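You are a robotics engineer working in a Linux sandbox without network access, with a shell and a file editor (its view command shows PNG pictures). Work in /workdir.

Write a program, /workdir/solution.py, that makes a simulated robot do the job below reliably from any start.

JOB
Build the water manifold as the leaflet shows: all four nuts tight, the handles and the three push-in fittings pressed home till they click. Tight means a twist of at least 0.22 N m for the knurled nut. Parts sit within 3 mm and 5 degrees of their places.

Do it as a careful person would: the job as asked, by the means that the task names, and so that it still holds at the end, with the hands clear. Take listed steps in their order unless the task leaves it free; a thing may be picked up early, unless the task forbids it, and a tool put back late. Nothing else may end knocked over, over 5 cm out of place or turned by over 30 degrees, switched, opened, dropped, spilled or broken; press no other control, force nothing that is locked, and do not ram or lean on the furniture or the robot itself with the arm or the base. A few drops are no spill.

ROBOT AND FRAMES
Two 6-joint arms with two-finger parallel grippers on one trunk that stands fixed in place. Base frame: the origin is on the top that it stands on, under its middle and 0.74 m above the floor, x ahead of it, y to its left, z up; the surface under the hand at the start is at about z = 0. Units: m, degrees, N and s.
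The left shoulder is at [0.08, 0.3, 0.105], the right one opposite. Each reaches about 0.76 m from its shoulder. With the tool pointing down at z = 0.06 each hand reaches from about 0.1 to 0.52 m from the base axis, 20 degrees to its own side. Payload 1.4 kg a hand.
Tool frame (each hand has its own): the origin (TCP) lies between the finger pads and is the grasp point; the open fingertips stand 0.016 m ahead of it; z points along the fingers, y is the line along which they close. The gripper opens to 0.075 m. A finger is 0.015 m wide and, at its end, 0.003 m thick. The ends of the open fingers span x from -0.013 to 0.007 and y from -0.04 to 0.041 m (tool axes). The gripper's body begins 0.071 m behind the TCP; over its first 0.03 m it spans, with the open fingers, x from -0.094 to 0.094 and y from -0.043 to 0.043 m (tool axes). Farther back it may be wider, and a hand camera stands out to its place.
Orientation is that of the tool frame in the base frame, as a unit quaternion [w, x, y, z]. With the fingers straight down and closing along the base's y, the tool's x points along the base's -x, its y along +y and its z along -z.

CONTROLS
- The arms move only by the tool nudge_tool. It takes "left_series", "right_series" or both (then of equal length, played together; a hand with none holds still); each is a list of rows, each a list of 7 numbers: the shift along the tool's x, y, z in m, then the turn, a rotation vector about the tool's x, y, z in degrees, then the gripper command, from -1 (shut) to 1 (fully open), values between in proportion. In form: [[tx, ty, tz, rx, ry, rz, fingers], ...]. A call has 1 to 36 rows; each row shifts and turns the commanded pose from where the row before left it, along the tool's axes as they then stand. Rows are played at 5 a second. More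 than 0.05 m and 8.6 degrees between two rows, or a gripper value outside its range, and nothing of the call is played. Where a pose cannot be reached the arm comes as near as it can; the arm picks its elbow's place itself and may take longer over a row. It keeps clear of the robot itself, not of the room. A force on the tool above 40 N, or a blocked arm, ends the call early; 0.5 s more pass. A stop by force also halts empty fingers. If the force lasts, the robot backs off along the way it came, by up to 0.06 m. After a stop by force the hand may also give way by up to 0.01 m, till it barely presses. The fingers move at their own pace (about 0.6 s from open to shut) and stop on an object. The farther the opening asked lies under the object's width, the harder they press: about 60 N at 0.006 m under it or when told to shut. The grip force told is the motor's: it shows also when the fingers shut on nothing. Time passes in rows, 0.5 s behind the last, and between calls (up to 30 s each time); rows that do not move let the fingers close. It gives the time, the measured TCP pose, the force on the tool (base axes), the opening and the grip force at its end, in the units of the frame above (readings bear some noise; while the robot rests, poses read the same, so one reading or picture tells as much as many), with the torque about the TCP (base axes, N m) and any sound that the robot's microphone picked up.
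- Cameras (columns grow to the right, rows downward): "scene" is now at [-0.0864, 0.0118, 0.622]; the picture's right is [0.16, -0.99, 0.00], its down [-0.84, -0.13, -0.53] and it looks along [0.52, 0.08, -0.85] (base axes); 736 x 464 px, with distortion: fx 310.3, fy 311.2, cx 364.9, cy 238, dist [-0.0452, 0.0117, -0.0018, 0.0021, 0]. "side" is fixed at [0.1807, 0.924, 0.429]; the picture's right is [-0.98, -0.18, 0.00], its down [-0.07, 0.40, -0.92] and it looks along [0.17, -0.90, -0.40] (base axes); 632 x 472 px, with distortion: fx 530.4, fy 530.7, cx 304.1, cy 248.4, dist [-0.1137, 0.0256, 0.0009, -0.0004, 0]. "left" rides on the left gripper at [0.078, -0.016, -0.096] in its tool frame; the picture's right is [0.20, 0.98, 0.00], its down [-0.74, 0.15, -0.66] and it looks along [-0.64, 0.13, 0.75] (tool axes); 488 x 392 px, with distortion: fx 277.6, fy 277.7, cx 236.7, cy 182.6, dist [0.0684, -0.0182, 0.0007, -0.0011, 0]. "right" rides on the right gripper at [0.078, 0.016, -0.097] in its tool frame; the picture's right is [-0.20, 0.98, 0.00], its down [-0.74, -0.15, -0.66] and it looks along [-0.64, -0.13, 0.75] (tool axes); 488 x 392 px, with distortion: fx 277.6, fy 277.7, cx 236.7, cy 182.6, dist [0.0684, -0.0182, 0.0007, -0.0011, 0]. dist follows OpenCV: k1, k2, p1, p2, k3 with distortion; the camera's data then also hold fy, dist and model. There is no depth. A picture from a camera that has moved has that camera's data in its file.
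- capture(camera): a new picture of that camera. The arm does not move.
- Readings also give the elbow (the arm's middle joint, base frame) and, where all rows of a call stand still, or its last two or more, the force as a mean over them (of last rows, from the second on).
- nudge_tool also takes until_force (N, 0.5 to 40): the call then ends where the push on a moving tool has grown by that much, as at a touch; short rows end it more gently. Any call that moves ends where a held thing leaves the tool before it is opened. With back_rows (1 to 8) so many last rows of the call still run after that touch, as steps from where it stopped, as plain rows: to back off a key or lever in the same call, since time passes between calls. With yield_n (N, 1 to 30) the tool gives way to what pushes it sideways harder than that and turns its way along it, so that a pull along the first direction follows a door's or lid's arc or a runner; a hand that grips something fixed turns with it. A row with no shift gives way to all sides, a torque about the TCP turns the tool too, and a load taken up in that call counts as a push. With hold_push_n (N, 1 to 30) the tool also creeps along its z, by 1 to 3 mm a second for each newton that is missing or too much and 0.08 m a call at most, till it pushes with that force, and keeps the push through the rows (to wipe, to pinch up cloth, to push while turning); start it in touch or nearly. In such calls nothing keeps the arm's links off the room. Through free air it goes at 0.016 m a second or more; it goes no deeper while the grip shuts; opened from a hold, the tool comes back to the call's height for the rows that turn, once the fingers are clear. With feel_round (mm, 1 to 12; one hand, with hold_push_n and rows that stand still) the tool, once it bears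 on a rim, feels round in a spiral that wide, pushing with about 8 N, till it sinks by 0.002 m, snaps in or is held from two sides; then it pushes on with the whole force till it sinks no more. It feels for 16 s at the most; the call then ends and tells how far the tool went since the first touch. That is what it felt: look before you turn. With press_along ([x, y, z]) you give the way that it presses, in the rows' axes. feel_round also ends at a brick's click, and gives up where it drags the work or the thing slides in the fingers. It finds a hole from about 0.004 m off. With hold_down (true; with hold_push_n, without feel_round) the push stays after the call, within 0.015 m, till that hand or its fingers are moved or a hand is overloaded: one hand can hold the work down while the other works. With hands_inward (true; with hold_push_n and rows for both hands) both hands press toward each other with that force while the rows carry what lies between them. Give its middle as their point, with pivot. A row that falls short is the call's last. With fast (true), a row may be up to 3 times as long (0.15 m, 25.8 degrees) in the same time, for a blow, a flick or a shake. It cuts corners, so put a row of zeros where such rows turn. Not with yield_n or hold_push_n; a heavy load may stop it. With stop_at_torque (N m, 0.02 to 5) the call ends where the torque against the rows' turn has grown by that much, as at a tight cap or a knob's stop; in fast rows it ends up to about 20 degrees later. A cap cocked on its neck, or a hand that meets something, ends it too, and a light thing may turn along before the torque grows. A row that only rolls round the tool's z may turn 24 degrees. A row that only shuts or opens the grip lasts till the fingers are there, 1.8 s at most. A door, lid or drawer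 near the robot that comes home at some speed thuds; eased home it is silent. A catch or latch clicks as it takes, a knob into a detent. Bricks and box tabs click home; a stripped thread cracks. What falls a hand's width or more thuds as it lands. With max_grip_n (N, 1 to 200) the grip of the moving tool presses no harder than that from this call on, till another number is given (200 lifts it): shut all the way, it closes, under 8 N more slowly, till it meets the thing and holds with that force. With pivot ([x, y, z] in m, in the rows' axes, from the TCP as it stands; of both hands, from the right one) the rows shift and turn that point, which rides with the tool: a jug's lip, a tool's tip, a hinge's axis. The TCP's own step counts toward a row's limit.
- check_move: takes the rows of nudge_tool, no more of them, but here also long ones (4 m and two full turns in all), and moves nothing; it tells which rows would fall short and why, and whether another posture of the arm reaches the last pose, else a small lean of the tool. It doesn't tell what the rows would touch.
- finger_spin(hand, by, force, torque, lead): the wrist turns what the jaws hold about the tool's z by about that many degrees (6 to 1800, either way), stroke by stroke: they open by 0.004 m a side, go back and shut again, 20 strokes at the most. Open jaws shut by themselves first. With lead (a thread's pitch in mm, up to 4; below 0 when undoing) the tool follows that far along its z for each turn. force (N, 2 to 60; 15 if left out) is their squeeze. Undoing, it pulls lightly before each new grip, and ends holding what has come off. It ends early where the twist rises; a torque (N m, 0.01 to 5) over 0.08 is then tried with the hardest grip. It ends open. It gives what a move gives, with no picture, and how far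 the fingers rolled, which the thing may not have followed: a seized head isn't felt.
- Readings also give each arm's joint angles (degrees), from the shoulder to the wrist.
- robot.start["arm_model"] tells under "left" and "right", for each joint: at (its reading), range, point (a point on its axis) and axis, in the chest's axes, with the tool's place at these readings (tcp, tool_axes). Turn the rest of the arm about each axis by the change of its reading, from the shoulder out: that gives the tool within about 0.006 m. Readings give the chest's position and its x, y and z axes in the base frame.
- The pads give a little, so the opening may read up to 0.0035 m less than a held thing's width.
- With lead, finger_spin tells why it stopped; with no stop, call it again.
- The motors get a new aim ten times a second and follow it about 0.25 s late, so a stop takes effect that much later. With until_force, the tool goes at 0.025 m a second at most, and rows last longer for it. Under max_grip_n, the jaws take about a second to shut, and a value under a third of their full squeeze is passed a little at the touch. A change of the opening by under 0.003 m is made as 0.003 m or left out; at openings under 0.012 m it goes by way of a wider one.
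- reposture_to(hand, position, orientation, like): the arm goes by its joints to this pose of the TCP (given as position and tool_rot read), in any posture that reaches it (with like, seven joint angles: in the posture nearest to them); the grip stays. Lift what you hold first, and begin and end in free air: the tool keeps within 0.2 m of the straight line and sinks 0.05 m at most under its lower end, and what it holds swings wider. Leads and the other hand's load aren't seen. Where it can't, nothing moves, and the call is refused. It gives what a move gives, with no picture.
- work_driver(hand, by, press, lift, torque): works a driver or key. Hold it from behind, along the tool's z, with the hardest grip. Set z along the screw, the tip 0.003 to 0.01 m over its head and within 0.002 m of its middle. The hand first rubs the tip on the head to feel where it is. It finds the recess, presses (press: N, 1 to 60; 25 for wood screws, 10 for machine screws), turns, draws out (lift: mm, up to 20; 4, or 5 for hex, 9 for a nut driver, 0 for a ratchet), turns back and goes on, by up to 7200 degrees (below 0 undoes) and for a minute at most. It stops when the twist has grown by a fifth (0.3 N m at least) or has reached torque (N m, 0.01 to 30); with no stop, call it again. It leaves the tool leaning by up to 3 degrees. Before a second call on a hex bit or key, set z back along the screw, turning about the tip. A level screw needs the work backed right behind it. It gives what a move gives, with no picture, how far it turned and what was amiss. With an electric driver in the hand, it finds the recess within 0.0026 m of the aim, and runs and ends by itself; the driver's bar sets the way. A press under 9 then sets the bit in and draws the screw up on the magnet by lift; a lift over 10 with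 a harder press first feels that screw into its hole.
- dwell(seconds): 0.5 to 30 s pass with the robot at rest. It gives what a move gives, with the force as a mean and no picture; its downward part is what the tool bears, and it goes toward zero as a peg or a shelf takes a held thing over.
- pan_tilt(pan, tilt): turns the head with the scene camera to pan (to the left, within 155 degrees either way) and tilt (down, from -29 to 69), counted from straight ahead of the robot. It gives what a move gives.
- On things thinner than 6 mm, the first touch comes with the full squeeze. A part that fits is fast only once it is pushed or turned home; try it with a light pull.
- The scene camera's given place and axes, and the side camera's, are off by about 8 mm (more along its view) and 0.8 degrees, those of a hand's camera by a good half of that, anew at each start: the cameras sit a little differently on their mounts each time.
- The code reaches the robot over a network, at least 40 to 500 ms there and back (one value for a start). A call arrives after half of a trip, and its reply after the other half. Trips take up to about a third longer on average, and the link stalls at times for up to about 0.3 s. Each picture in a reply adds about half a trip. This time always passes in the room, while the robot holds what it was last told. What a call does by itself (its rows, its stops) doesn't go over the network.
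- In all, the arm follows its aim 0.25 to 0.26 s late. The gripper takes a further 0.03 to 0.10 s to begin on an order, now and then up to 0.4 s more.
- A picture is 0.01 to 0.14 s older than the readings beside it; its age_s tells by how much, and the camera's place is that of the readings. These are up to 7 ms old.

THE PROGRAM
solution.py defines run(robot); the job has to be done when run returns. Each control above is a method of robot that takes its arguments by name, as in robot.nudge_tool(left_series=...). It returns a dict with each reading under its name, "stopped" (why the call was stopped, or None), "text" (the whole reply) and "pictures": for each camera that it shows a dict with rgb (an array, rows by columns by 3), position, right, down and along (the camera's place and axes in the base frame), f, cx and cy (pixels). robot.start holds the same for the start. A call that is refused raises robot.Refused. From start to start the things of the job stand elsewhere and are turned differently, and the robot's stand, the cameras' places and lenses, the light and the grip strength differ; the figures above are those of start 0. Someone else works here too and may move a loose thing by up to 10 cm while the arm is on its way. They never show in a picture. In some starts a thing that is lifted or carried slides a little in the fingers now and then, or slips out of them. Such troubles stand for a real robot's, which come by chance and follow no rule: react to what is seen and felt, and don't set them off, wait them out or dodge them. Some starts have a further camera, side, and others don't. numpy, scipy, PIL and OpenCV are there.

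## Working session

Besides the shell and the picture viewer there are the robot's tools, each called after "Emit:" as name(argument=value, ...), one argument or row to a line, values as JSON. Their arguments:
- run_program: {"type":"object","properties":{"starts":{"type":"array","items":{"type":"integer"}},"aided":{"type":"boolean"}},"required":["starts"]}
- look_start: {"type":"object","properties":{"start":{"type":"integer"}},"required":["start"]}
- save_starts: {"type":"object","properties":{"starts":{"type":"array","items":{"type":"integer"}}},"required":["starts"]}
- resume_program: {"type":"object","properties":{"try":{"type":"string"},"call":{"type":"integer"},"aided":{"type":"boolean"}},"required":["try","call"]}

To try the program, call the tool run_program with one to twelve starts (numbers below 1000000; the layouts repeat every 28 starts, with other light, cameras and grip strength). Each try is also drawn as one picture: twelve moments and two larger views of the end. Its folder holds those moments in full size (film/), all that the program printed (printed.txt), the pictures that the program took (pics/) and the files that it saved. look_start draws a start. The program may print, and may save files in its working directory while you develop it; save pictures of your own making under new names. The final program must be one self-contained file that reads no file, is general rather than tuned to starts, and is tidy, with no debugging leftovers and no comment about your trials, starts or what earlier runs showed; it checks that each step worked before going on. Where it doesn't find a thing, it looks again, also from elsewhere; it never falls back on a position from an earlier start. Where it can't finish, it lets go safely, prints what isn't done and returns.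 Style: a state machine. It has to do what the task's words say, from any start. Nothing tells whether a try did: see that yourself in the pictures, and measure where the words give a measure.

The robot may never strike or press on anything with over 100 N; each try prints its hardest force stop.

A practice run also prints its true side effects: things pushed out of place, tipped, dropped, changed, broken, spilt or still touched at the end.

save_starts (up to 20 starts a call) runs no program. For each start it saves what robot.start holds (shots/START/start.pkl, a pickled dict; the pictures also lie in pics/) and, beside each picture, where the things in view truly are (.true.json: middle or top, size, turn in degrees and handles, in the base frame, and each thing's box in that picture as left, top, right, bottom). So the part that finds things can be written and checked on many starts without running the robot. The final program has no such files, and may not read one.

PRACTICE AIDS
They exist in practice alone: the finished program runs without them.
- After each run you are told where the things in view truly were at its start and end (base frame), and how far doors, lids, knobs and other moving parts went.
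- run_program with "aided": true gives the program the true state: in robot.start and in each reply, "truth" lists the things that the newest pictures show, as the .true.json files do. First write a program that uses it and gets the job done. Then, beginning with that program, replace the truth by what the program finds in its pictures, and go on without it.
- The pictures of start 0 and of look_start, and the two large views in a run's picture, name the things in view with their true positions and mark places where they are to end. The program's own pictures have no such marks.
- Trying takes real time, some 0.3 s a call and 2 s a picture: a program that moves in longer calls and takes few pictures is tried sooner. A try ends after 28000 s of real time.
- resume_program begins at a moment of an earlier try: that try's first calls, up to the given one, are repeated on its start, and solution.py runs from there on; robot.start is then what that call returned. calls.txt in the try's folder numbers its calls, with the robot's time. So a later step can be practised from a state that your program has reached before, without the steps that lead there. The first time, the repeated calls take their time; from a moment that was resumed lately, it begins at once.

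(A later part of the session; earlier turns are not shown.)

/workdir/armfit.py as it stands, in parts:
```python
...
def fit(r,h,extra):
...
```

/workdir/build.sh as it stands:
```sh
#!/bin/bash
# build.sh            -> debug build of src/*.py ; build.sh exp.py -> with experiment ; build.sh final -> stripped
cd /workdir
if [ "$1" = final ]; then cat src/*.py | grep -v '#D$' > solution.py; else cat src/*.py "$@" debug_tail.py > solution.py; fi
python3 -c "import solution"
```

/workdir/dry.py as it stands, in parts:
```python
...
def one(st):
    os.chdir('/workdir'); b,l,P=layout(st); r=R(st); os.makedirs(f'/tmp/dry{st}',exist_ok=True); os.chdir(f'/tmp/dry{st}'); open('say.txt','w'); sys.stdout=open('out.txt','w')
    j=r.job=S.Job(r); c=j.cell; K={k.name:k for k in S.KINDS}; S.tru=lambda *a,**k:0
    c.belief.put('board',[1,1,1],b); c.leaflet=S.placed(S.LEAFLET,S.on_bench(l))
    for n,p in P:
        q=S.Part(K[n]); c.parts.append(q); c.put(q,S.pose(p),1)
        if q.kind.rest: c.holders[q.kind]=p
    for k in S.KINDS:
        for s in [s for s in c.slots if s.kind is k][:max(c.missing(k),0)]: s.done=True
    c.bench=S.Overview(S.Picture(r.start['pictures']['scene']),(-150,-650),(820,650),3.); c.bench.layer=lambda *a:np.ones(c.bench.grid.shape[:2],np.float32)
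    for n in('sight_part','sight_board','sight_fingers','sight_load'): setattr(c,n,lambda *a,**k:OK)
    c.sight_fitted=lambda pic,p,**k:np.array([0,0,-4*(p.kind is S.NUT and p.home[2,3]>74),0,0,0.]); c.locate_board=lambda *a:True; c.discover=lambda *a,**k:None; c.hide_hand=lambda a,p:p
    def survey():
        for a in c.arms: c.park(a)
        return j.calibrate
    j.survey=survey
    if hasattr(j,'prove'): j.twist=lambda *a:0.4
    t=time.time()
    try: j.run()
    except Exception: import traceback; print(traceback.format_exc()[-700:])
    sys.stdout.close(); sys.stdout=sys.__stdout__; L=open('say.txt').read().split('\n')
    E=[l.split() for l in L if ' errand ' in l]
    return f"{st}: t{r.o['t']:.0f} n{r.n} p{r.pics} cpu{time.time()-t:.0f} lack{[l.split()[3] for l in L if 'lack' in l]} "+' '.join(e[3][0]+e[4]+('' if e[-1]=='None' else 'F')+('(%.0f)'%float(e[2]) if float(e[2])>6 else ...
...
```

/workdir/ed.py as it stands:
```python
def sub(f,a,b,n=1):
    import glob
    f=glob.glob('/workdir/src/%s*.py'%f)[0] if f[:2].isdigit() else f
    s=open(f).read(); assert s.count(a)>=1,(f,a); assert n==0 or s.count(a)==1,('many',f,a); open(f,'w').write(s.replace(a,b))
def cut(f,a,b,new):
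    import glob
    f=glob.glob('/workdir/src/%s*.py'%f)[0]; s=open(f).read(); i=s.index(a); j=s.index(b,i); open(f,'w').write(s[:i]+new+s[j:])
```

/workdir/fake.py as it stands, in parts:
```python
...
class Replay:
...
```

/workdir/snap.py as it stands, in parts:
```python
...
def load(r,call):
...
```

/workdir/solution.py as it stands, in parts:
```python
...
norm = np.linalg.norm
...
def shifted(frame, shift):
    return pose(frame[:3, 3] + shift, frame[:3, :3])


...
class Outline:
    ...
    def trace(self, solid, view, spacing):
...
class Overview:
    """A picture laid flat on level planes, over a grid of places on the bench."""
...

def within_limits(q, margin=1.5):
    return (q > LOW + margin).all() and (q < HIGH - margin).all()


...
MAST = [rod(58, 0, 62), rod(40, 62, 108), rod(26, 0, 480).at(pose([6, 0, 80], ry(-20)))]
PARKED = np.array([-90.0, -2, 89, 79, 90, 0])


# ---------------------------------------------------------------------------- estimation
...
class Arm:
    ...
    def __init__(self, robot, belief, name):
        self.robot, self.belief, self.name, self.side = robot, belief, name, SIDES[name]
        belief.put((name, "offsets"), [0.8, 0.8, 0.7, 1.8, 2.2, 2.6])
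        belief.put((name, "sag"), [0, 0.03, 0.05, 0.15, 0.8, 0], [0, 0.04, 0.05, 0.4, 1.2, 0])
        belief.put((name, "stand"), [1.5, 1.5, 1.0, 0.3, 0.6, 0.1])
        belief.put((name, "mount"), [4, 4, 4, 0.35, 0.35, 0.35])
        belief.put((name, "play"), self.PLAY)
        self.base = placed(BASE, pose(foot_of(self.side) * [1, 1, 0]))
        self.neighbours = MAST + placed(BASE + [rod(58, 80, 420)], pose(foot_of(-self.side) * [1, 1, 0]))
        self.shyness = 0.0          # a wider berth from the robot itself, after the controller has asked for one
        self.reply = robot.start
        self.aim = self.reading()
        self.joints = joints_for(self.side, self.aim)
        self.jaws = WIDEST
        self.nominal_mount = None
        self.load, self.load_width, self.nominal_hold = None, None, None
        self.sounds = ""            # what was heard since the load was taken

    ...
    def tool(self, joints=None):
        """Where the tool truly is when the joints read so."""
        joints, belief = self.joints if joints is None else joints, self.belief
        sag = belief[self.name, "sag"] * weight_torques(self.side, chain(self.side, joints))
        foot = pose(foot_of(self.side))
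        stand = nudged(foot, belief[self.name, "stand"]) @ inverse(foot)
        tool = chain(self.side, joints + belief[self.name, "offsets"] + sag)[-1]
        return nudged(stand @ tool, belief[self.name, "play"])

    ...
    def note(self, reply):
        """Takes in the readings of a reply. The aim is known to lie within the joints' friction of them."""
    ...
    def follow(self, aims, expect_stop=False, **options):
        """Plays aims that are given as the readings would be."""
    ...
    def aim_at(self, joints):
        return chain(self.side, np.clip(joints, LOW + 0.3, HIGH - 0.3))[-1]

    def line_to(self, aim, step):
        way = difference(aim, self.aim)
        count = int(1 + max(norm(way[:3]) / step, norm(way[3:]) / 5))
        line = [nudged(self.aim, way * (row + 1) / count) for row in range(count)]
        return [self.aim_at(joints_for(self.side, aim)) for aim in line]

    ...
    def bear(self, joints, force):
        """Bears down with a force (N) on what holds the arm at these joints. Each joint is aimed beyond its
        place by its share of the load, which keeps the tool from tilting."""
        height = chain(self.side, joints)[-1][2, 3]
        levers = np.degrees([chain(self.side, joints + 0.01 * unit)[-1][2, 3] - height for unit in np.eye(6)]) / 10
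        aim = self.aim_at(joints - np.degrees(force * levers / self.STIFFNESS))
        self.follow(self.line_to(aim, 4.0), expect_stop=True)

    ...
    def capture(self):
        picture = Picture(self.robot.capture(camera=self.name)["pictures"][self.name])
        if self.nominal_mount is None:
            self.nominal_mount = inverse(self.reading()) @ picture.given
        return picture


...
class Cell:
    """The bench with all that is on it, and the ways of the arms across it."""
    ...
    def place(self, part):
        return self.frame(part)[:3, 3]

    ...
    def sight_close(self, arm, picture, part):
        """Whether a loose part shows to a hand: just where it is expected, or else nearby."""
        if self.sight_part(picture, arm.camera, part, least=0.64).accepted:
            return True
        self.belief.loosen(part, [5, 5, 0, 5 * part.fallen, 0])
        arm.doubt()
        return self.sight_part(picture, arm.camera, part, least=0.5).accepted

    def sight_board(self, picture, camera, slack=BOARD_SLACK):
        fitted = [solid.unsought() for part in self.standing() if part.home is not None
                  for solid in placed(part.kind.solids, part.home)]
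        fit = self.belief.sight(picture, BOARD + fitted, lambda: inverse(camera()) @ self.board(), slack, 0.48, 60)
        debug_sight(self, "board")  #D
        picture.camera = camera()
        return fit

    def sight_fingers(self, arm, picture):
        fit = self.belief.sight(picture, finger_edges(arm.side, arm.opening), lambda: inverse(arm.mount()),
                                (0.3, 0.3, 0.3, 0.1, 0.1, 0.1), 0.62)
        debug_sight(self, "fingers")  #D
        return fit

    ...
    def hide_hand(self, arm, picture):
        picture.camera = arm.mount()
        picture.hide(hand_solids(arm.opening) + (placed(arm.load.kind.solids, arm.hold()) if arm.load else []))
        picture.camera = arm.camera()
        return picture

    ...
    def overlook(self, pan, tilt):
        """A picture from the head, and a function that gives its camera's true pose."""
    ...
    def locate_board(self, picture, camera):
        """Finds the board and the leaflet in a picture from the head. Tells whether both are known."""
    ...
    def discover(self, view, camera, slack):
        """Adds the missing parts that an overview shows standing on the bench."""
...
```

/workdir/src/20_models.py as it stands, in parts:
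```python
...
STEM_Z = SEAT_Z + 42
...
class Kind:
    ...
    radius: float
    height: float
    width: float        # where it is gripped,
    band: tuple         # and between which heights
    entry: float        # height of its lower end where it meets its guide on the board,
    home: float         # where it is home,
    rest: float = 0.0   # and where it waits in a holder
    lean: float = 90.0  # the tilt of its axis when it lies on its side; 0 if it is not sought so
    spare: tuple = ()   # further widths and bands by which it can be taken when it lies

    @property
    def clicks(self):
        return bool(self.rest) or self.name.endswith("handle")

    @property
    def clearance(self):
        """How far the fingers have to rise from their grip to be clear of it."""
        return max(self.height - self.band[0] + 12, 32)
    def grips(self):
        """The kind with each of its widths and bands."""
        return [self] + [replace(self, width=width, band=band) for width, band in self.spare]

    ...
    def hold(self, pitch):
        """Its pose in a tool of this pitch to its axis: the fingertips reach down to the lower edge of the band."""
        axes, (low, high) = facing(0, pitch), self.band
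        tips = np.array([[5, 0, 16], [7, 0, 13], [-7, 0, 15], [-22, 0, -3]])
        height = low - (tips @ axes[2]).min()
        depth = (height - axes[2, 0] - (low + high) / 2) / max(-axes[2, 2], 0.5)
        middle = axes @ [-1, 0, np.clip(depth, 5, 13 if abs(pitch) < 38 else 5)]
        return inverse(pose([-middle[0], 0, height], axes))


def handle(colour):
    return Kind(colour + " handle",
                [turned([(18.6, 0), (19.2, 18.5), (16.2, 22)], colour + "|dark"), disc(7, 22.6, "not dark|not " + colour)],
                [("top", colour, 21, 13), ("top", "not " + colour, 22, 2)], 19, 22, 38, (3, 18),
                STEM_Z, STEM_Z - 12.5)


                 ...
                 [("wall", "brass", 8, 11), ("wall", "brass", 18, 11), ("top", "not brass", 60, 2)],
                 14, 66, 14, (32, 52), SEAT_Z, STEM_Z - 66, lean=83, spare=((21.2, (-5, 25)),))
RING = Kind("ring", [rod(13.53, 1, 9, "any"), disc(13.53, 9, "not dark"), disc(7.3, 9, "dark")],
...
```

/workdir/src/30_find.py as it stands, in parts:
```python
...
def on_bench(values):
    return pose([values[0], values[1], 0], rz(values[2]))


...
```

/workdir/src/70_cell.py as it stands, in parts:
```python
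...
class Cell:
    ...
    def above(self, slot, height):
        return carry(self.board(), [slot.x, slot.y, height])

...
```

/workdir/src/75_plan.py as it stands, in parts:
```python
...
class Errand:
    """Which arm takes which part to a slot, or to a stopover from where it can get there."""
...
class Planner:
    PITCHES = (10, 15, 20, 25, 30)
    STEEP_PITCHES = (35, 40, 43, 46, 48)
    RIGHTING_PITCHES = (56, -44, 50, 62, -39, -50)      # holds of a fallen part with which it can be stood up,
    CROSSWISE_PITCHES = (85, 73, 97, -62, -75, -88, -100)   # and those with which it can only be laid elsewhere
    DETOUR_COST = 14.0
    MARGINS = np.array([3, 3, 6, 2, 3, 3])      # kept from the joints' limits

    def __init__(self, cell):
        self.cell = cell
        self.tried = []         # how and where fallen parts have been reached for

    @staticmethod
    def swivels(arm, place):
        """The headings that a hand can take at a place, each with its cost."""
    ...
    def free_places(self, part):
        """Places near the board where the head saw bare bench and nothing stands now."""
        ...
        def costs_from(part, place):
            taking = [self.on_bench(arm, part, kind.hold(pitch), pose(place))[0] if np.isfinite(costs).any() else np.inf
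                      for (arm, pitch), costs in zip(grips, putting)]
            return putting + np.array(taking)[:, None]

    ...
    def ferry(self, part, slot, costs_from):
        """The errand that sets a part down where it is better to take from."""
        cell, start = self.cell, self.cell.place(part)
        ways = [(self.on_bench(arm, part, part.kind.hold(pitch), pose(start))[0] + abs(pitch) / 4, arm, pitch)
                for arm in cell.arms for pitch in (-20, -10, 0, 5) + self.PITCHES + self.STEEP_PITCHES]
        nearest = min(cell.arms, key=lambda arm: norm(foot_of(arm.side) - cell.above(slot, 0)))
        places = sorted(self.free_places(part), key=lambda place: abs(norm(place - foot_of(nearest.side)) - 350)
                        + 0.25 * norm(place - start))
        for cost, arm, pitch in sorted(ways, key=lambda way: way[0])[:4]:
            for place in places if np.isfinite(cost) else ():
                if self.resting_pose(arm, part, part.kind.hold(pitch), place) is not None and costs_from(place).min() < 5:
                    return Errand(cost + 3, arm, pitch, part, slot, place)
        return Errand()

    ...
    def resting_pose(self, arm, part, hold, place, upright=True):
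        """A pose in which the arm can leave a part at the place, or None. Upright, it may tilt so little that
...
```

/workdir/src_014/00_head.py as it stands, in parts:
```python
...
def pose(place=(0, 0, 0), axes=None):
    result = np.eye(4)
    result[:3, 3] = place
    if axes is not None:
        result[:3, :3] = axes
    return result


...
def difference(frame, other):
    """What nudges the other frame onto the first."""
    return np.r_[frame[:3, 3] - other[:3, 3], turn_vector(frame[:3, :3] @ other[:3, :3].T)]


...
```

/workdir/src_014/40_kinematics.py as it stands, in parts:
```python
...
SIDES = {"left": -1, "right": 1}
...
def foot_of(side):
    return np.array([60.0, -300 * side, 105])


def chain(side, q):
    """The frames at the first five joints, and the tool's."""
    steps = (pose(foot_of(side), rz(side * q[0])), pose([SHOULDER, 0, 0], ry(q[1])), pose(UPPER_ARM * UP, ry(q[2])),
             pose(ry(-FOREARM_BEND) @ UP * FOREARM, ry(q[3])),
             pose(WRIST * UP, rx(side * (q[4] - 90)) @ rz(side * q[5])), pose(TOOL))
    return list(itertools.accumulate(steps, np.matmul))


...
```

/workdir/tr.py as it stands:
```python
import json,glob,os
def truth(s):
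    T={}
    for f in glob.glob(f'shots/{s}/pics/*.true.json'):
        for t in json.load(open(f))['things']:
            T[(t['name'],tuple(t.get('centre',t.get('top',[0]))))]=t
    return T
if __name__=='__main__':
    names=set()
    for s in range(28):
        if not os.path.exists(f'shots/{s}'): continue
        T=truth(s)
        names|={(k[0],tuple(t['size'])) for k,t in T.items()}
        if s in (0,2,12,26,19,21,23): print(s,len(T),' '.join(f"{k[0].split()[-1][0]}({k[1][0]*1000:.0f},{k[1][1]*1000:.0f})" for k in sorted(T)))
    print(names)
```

```bash
cd /workdir && cat > t.py <<'EOF'
import armfit as A
from armfit import *
from multiprocessing import Pool
import io,contextlib,re
def one(a):
    b=io.StringIO()
    try:
        with contextlib.redirect_stdout(b): X,R=fit(*a,dict(stand=[15,15,10,.1,.1,.1]))
    except Exception as e: return None
    s=b.getvalue(); off,st=[np.array(x.split(),float) for x in re.findall(r'\[(.*?)\]',s)]
    side=SIDES[a[1]]; q=np.array([0,25,76,79,90,0.]); e=difference(chain(side,q+off)[-1],chain(side,q)[-1])[:3]
    return a,len(X),s.split()[3],off,st,e
J=[(r,h) for r in '011_0 011_3 011_5 011_7 011_8 011_17 011_23 014_6 014_10 014_11 014_14 014_15 014_35 014_41 014_47'.split() for h in SIDES]
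with Pool(2) as p: R=[r for r in p.map(one,J) if r]
pickle.dump(R,open('stand.pkl','wb'))
for a,n,c,off,st,e in R: print(a[0],a[1][0],n,c,st[:3],e)
EOF
timeout 570 python3 t.py | tr -s ' '
```

```text
011_0 l 32 91 [ 5.9 -2.5 -1.1] [-5.3 3.6 1.9]
011_0 r 41 56 [ 6.3 1.3 -2. ] [-5.1 -1. 3.4]
011_3 l 28 34 [-6.1 -1.8 2.8] [7.9 4.1 0.5]
011_3 r 44 65 [ 0.4 -2.4 -3.1] [0.8 2.9 1.9]
011_5 l 29 55 [ 8.2 -0.4 -2.3] [-7.6 1. 3.5]
011_5 r 40 100 [ 9.1 2. -6.2] [-8.4 -1.3 4.1]
011_7 l 15 47 [15.1 1.3 -1.4] [-10.7 -3.6 -0.2]
011_7 r 40 93 [ 7.9 -0.9 -5.6] [-7.1 0.7 1.3]
011_8 l 33 89 [ 5.6 0.7 -3.6] [-4.3 0.3 2.5]
011_8 r 45 116 [-6.2 0.6 -2.5] [ 7.5 -0.3 0. ]
011_17 l 25 53 [-4.2 0.8 -3.6] [ 5.8 -0.7 0.9]
011_17 r 42 78 [-15.6 -1.9 -4.2] [16.7 1.5 0.4]
011_23 l 10 2105 [ 70.5 31.2 -44.8] [-29.6 -34.6 47.7]
011_23 r 65 108289 [-0.3 39.3 -5.5] [ 12. -42. -25.5]
014_6 l 23 57 [-12.1 0. -2.2] [12.9 -0.9 1.5]
014_6 r 49 66 [ 6. 1.8 -6.5] [-5.6 -2.6 4.8]
014_10 l 34 81 [17.5 3.5 -3.2] [-16.2 -3.8 5.7]
014_10 r 41 131 [-20. 3.3 -7.2] [20.9 -3. 2.4]
014_11 l 22 54 [ 0.2 -2.2 2. ] [ 3. 2.2 -0.7]
014_11 r 35 46 [-1.9 -2.1 -6. ] [3.3 2.1 2.2]
014_14 l 35 129 [ 5.5 0.2 -1.4] [-3.7 -0.8 -1.3]
014_14 r 47 3471 [ 2.4 -5.9 7.7] [ 7.7 9.9 -16.7]
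014_15 l 38 146 [ 0.2 1. -0.4] [ 2.2 -1.5 -2.7]
014_15 r 42 95 [23.5 -0.1 -5.8] [-22.8 -0.6 4.9]
014_35 l 41 700 [14.1 -0.3 -7.5] [-11.5 -0.8 0.6]
014_35 r 48 141 [ 7.3 -1.6 -3.2] [-5.7 1.1 -2.1]
014_41 l 21 32 [11. 0.7 0.5] [-9.7 0.4 3.2]
014_41 r 41 2709 [-11.7 -3. -9.5] [ 16.8 -9.3 -16.4]
014_47 l 34 83 [-0.9 -1.1 2.9] [ 3.5 0.5 -3.6]
014_47 r 43 107 [14.9 -2.8 -5.1] [-14.1 2.9 2.5]
```

```bash
cd /workdir; cat > t2.py <<'EOF'
from ed import *
sub('40','''def within_limits(''','''def levers(side, q):
    """How far the tool goes along x, y and z for a degree of each joint."""
    return np.array([chain(side, q + 0.01 * unit)[-1][:3, 3] - chain(side, q)[-1][:3, 3] for unit in np.eye(6)]).T / 0.01


def within_limits(''')
sub('40','''PARKED = np.array([-90.0, -2, 89, 79, 90, 0])
''','''PARKED = np.array([-90.0, -2, 89, 79, 90, 0])
ZEROED = np.array([0.0, 25, 76, 79, 90, 0])     # in this posture the tool's place reads true
''')
sub('60','''        tool = chain(self.side, joints + belief[self.name, "offsets"] + sag)[-1]
''','''        offsets = belief[self.name, "offsets"]
        tool = shifted(chain(self.side, joints + offsets + sag)[-1], -self.zeroing @ offsets)
''')
sub('60','[1.5, 1.5, 1.0, 0.3, 0.6, 0.1]','[2.5, 2.5, 2.5, 0.25, 0.4, 0.1]')
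sub('60','[0.8, 0.8, 0.7, 1.8, 2.2, 2.6]','[0.8, 0.8, 0.7, 2.4, 2.4, 2.6]')
sub('60','''        self.base = placed''','''        self.zeroing = levers(self.side, ZEROED)
        self.base = placed''')
cut('60','        height = chain(self.side, joints)[-1][2, 3]','        self.follow(self.line_to(aim, 4.0)','''        torques = force * np.degrees(levers(self.side, joints)[2]) / 1000
        aim = self.aim_at(joints - np.degrees(torques / self.STIFFNESS))
''')
EOF
python3 t2.py && ./build.sh && cat > t.py <<'EOF'
# calibration of a logged run under the new model, then the first sightings of parts
import solution as S,fake,pickle,numpy as np,sys,os
S.say=lambda *a:0
for r in ('014_start15','014_start10','014_start47','011_start17'):
    run='/workdir/runs/'+r; D=pickle.load(open(run+'/log.pkl','rb')); rob=fake.Replay(run); c=S.Cell(rob); caps=[(i,k['camera']) for i,(n,k,o) in enumerate(D['log']) if n=='capture']
    rob.i=caps[0][0]-1; pic,cam=c.overlook(0,0); c.locate_board(pic,cam); c.discover(S.Overview(pic,(-150,-650),(820,650),3.),cam,c.FAR_SLACK)
    def shot(a,i):
        a.note(D['log'][i-1][2]); rob.i=i; return a.capture()
    for a in c.arms:
        for i,_ in [x for x in caps if x[1]==a.name][:3]:
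            p=shot(a,i); c.sight_fingers(a,p); c.sight_board(c.hide_hand(a,p),a.camera)
    for a in c.arms:
        i=[x for x in caps if x[1]==a.name][3][0]; p=c.hide_hand(a,shot(a,i)); part=min(c.parts,key=lambda q:S.norm(c.place(q)-a.tool()[:3,3])); ok=c.sight_close(a,p,part)
        print(r,a.name,c.belief[a.name,'offsets'],c.belief['board'],ok,c.belief.trace[3].values,round(c.belief.trace[4]))
EOF
python3 t.py | tr -s ' '
```

```text
014_start15 left [-0.3 -0.2 -0.2 0.1 -0.1 1.4] [311. -95.1 0.7] True [-5.5 0.2 2.4 -0.6 0.4 0.3] 6
014_start15 right [0.9 0.1 0.3 4.5 2.5 0.1] [310. -96. 0.5] True [-5.7 -4.7 -3.7 -0.2 -0.3 -0.8] 5
014_start10 left [ 0. -0. 0.3 3.1 -1. 3.9] [307.9 -98.6 0.4] True [-2.6 0.8 2.4 -0.5 0.3 0.2] 2
014_start10 right [ 0.4 -0.3 -0.3 -5.1 0.5 -1.3] [307.6 -99. 0.3] True [-1.6 -2.7 -2.3 -0.5 0.1 -0.1] 1
014_start47 left [ 0.6 -0.3 -0. -0.6 2.7 1. ] [260.4 -98.4 0. ] True [-1.5 -2. -0.5 -0.4 0.2 0.4] 2
014_start47 right [ 0.3 -0.1 0.3 2.5 0.7 3.7] [259.8 -99.2 -0.1] True [-5.8 -0.6 -0.7 -0.4 -0.6 -0.9] 3
011_start17 left [-0.3 -0.3 -0.2 -1.1 -0.8 -0.5] [310.9 -97.3 0.4] True [-4.4 -1. -1.2 -0.7 0.1 0.1] 3
011_start17 right [ 0.1 -0.3 -0.2 -3.8 0. -0.5] [310.5 -97.8 0.2] True [-2.3 -3.6 -3.2 -0.5 -0. -0.4] 2
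```

```bash
cd /workdir && ./build.sh && timeout 570 python3 dry.py 2 7 12 19 26 21 24 25 27 | cut -c1-220
```

```text
2: t1357 n413 p117 cpu31 lack[] r10 r10 r10 r20 r10 r10 r10 r25(8) r10 r10 r15 r25(10) r15 r25 r10 r30(6) l15 r15 r20 right0110-110
7: t1504 n435 p117 cpu38 lack[] r10 l10 l10 r10 l10 r10 r15 l15(6) r10 l10 l15 r10 r10 r10 l-10F(9) r10 l10 r10 r10 right0110-110 left0110-110
12: t1366 n429 p127 cpu32 lack[] r10 r10 r20 r30(6) r10 r10 r10 r25(7) r10 r10 r20 r20 r35F(13) r10 r43F(15) r10 r10 r15 r15 r10 r25 right0110-110
7: t1504 n435 p117 cpu38 lack[] r10 l10 l10 r10 l10 r10 r15 l15(6) r10 l10 l15 r10 r10 r10 l-10F(9) r10 l10 r10 r10 right0110-110 left0110-110
19: t1602 n464 p127 cpu41 lack[] r10 r10 l10 l15 r10 r10 r10 l10 r10 l10 r10 l15 r25 r0F r10 l10 l-10F(11) r10 l10 r10 r10 right0110-110 left0110-110
26: t1422 n437 p127 cpu30 lack[] r10 r10 r10 r15 r10 r10 r30(9) r0F(6) r10 r10 r10 r10 r25(9) r30 r48F(29) r10 r25 r30(8) l20 r15 r25 right0110-110
21: t1507 n440 p117 cpu33 lack[] r10 l10 l15 r10 l10 r10 r10 r10 r10 l15 r10 l20 r10 r10 l10 l20 l10 r15 r15 right0110-110
24: t1460 n430 p117 cpu31 lack[] r10 r10 l10 l20 l10 r10 r10 r15 r10 l15 r10 l20 r10 r10 l10 l25 l10 r10 r10 right0110-110
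25: t1505 n436 p117 cpu33 lack[] r10 r10 l10 l15 r10 r10 l10 r20 r10 l15 r10 l20 r10 r10 l10 l20 l10 r10 r10 right0110-110
27: t1532 n440 p117 cpu35 lack[] l10 r10 r10 l15 r10 l10 r10 r10 r10 l15 l10 r10 r10 r10 l10 l20 l10 r10 r10 right0110-110 left0110-110
```

Emit:
save_starts(
  starts=[50],
)

```text
shots/50: start.pkl, pics/000_scene.true.json, pics/000_right.true.json, pics/000_left.true.json, pics/000_side.true.json
```

```bash
cd /workdir && python3 - <<'EOF'
from ed import *
sub('dry.py',"    for k in S.KINDS:\n","    for a in c.arms: c.belief.mean[c.belief.blocks[a.name,'offsets']]=eval(os.environ.get('OFF','0'))\n    for k in S.KINDS:\n")
EOF
OFF='[0,-.5,-.5,-4.5,2,3]' timeout 280 python3 dry.py 2 7 12 19 26 50 0 | cut -c1-220;  OFF='[0,.5,.5,4.5,-2,-3]' timeout 280 python3 dry.py 2 7 12 19 26 50 0 | cut -c1-220
```

```text
2: t1288 n408 p117 cpu28 lack[] r15 r10 r15 r25 r10 r10 r10 r10 r10 r10 r20 r15 r20 r30 r10 r20 r10 r15 r25 right0110-110
7: t1442 n418 p112 cpu32 lack[] l10 r10 r10 l15 l10 l15 r15 r10(6) r10 r10 l15 l20 r10 r10 r30(7) l15 r10 r10 right0110-110
12: t1441 n450 p132 cpu30 lack[] r10 r10 r20 r35F(12) r10 r10 r10 r10 r10 r10 r10 r15 r25 r40F(15) r10 r46F(21) r15 r10 r25 l20 r15 r30 right4110-110 right0110-110
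19: t1590 n460 p127 cpu35 lack[] l10 r10 r10 l15 l15 r10 r10 r15 r10 r10 l15 l20 r25 r-20F(12) r10 r25 l-10F(7) r10 l15 r10 r10 right0110-110
26: t1057 n344 p92 cpu25 lack[] r10 r10 r15 r20 r10 r10 r10(6) r0F r15 r10 r15 r10 r15 r30 right4110-110 right0110-110
), choose: no arm can bring a red handle to its place
red handle (hot pipe, right), choose: no arm can bring a red handle to its place
Not done: red handle (hot pipe, right), blue handle (cold pipe, left), blue handle (cold pipe, right), vent (h
50: t1091 n345 p92 cpu24 lack[] r10 r10 r20 r25 r10 r10 r10 r10 r10 r10 r15 r30(6) r40F(18) r10 right0110-110
red handle (hot pipe, left), choose: no arm can bring a red handle to its place
Not done: red handle (hot pipe, left), blue handle (cold pipe, left), blue handle (cold pipe, right), vent (ho
0: t1445 n427 p117 cpu29 lack[] r10 r10 l15 l20 l15 r10 r15 r10 r10 l15 r10 l20 r10 r15 l15 l25 l35(8) r10 r15 right4110-110 right0110-110
2: t1599 n470 p132 cpu42 lack[] r10 r10 r10 r15 r10 r10 r10 l0F r10 r10 r10 r10 l0F r10 r10 r20 r15 l0F r10 l15 r15 r15 right0110-110
7: t1480 n429 p117 cpu33 lack[] l10 l10 r10 r10 l15 r10 r10 r15(7) r10 l10 l15 r10 r10 r10 l-10F(8) r10 l10 r10 r10 left0110-110 right0110-110
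12: t1520 n451 p127 cpu37 lack[] r10 r10 r15 r25 r10 r10 r10 l30(11) r10 r15 r10 l0F r10 r30 r40F(14) r10 r10 r15 l15 r10 r20 right0110-110
19: t1405 n413 p102 cpu36 lack[] l10 l10 r10 r10 l10 r10 l15 r10 r10 l10 l15 r10 r25 r0F r10 l10 left0110-110 right0110-110
blue handle (cold pipe, right), choose: no arm can bring a blue handle to its place
Not done: blue handle (cold pipe, right), vent (hot pipe, left), gauge (hot pipe, right), arrester (cold pipe,
26: t1580 n472 p137 cpu35 lack[] r10 r10 r10 r10 r10 r10 r10(7) l0F r10 r10 r10 r10 l0F r10 r25 r43F(15) r10 r30(9) r-10F(8) r10 l15 r10 r20 right0110-110
50: t1661 n489 p137 cpu38 lack[] r10 r10 r15 r15 r10 r10 r10(6) r10(7) r10 r10 r20 l0F r10 r25 r40F(14) r10 l0F r10 l0F r10 l15 r10 r20 right0110-110
0: t1436 n425 p117 cpu32 lack[] r10 r10 l10 l15 l10 l15 r15 r10 r10 l10 l15 r10 r10 r10 l10 l20 l30 r10 r10 left0110-110 right0110-110
```

```bash
cd /workdir && cat > t2.py <<'EOF'
from ed import *
sub('20','''    spare: tuple = ()   # further widths and bands by which it can be taken when it lies
''','''    spare: tuple = ()   # further widths, bands and bites for where it is hard to get at
    bite: float = 11.0  # how far steeply pitched fingers reach past its axis
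''')
sub('20','[replace(self, width=width, band=band) for width, band in self.spare]','[replace(self, width=width, band=band, bite=bite) for width, band, bite in self.spare]')
sub('20','np.clip(depth, 5, 13 if abs(pitch) < 38 else 5)]','np.clip(depth, 5, 13) if abs(pitch) < 38 else 16 - self.bite]')
sub('20','spare=((21.2, (-5, 25)),))','spare=((21.2, (-5, 25), 11),))')
sub('20','STEM_Z, STEM_Z - 12.5)','STEM_Z, STEM_Z - 12.5, spare=((38, (9, 18), 6),))')
cut('75','        ways = [(self.on_bench','        return Errand()','''        pitches = (-30, -20, -10, 0, 5) + self.PITCHES + self.STEEP_PITCHES
        ways = [(self.on_bench(arm, part, grip.hold(pitch), pose(start))[0] + abs(pitch) / 4 + 4 * (grip is not part.kind),
                 arm, pitch, grip) for arm, pitch, grip in itertools.product(cell.arms, pitches, part.kind.grips())
                if grip.band[0] > 0]
        nearest = min(cell.arms, key=lambda arm: norm(foot_of(arm.side) - cell.above(slot, 0)))
        places = sorted(self.free_places(part), key=lambda place: abs(norm(place - foot_of(nearest.side)) - 350)
                        + 0.25 * norm(place - start))
        for cost, arm, pitch, grip in sorted(ways, key=lambda way: way[0])[:4]:
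            for place in places if np.isfinite(cost) else ():
                if self.resting_pose(arm, part, grip.hold(pitch), place) is not None and costs_from(place).min() < 5:
                    return Errand(cost + 3, arm, pitch, part, slot, place, grip)
''')
sub('75','(35, 40, 43, 46, 48)','(35, 40, 43, 46, 48, 50)')
sub('75','MARGINS = np.array([3, 3, 6, 2, 3, 3])','MARGINS = np.array([3, 3, 6, 2, 3, 3])')
EOF
python3 t2.py; ./build.sh; OFF='[0,-.5,-.5,-4.5,2,3]' timeout 280 python3 dry.py 26 50 | cut -c1-220;  OFF='[0,.5,.5,4.5,-2,-3]' timeout 280 python3 dry.py 19 7 | cut -c1-220; OFF='[0,0,0,-2.5,0,0]' timeout 280 python3 dry.py 26 50 | cut -c1-220; python3 dry.py 26 50 | cut -c1-220
```

```text
26: t1057 n344 p92 cpu29 lack[] r10 r10 r15 r20 r10 r10 r10(6) r0F r15 r10 r15 r10 r15 r30 right4110-110 right0110-110
), choose: no arm can bring a red handle to its place
red handle (hot pipe, right), choose: no arm can bring a red handle to its place
Not done: red handle (hot pipe, right), blue handle (cold pipe, left), blue handle (cold pipe, right), vent (h
50: t1512 n460 p132 cpu35 lack[] r10 r10 r20 r25 r10 r10 r10 r10 r10 r10 r15 r30(6) r40F(18) r10 r48F(22) r10 r10 l0F r10 l20 r25 r30(6) right0110-110
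19: t1655 n472 p127 cpu45 lack[] l10 l10 r10 r10 l10 r10 l15 r10 r10 l10 l15 r10 r25 r0F r10 l10 l-30F(33) r10 l10 r10 r10 left0110-110 right0110-110
7: t1480 n429 p117 cpu41 lack[] l10 l10 r10 r10 l15 r10 r10 r15(7) r10 l10 l15 r10 r10 r10 l-10F(8) r10 l10 r10 r10 left0110-110 right0110-110
26: t1384 n428 p122 cpu31 lack[] r10 r10 r10 r15 r10 r10 r25(7) r10(10) r10 r10 r10 r15 r30 r48F(22) r10 r25 r10 l20 r15 r30 right0110-110
50: t1516 n460 p132 cpu37 lack[] r10 r10 r20 r20 r10 r10 r10 r10 r10 r10 r15 r30 r35F(15) r10 r46F(17) r10 r15 l0F r10 l20 r20 r30 right0110-110
26: t1426 n437 p127 cpu33 lack[] r10 r10 r10 r15 r10 r10 r30(9) r0F(6) r10 r10 r10 r10 r25(9) r30 r46F(20) r10 r25 r30(8) l20 r15 r25 right0110-110
50: t1513 n459 p132 cpu38 lack[] r10 r10 r15 r20 r10 r10 r10 r10 r10 r10 r25 r15(7) r35F(15) r10 r46F(17) r10 r15 l0F r10 l15 r15 r25 right0110-110
```

```bash
cd /workdir; ls; wc -l src/*.py; cat build.sh
```

```text
aimlog.py
arm0.py
arm1.py
arm2.py
armfit.py
ba.py
ba0.py
ba1.py
body.py
build.sh
col0.py
col1.py
debug_tail.py
det0.py
dev.py
dry.py
dyn0.py
e1.py
e2.py
e3.py
e4.py
e5.py
e_common.py
ed.py
fake.py
fing0.py
fingers.npy
geo0.py
geo1.pkl
geo1.py
geo2.pkl
geo2.py
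geo3.py
geo4.py
inn.py
kin.py
lf0.py
lg.py
mont.py
mounts.pkl
nutlog.py
nuts.py
pics
rep.py
runs
say.txt
shares.py
shots
snap.py
snaps
sol_014.py
solution.py
src
src_011
src_013
src_014
stand.pkl
start0
stiff.py
t.py
t2.py
tr.py
ut.py
v
vw.py
x0.py
    92 src/00_head.py
   323 src/10_vision.py
   140 src/20_models.py
   158 src/30_find.py
   130 src/40_kinematics.py
    65 src/50_belief.py
   255 src/60_arm.py
   325 src/70_cell.py
   203 src/75_plan.py
   428 src/80_job.py
  2119 total
#!/bin/bash
# build.sh            -> debug build of src/*.py ; build.sh exp.py -> with experiment ; build.sh final -> stripped
cd /workdir
if [ "$1" = final ]; then cat src/*.py | grep -v '#D$' > solution.py; else cat src/*.py "$@" debug_tail.py > solution.py; fi
python3 -c "import solution"
```

```bash
cd /workdir; ./build.sh; cp -r src src_015; cp solution.py sol_015.py; wc solution.py
```

```text
  2156  11993 103495 solution.py
```

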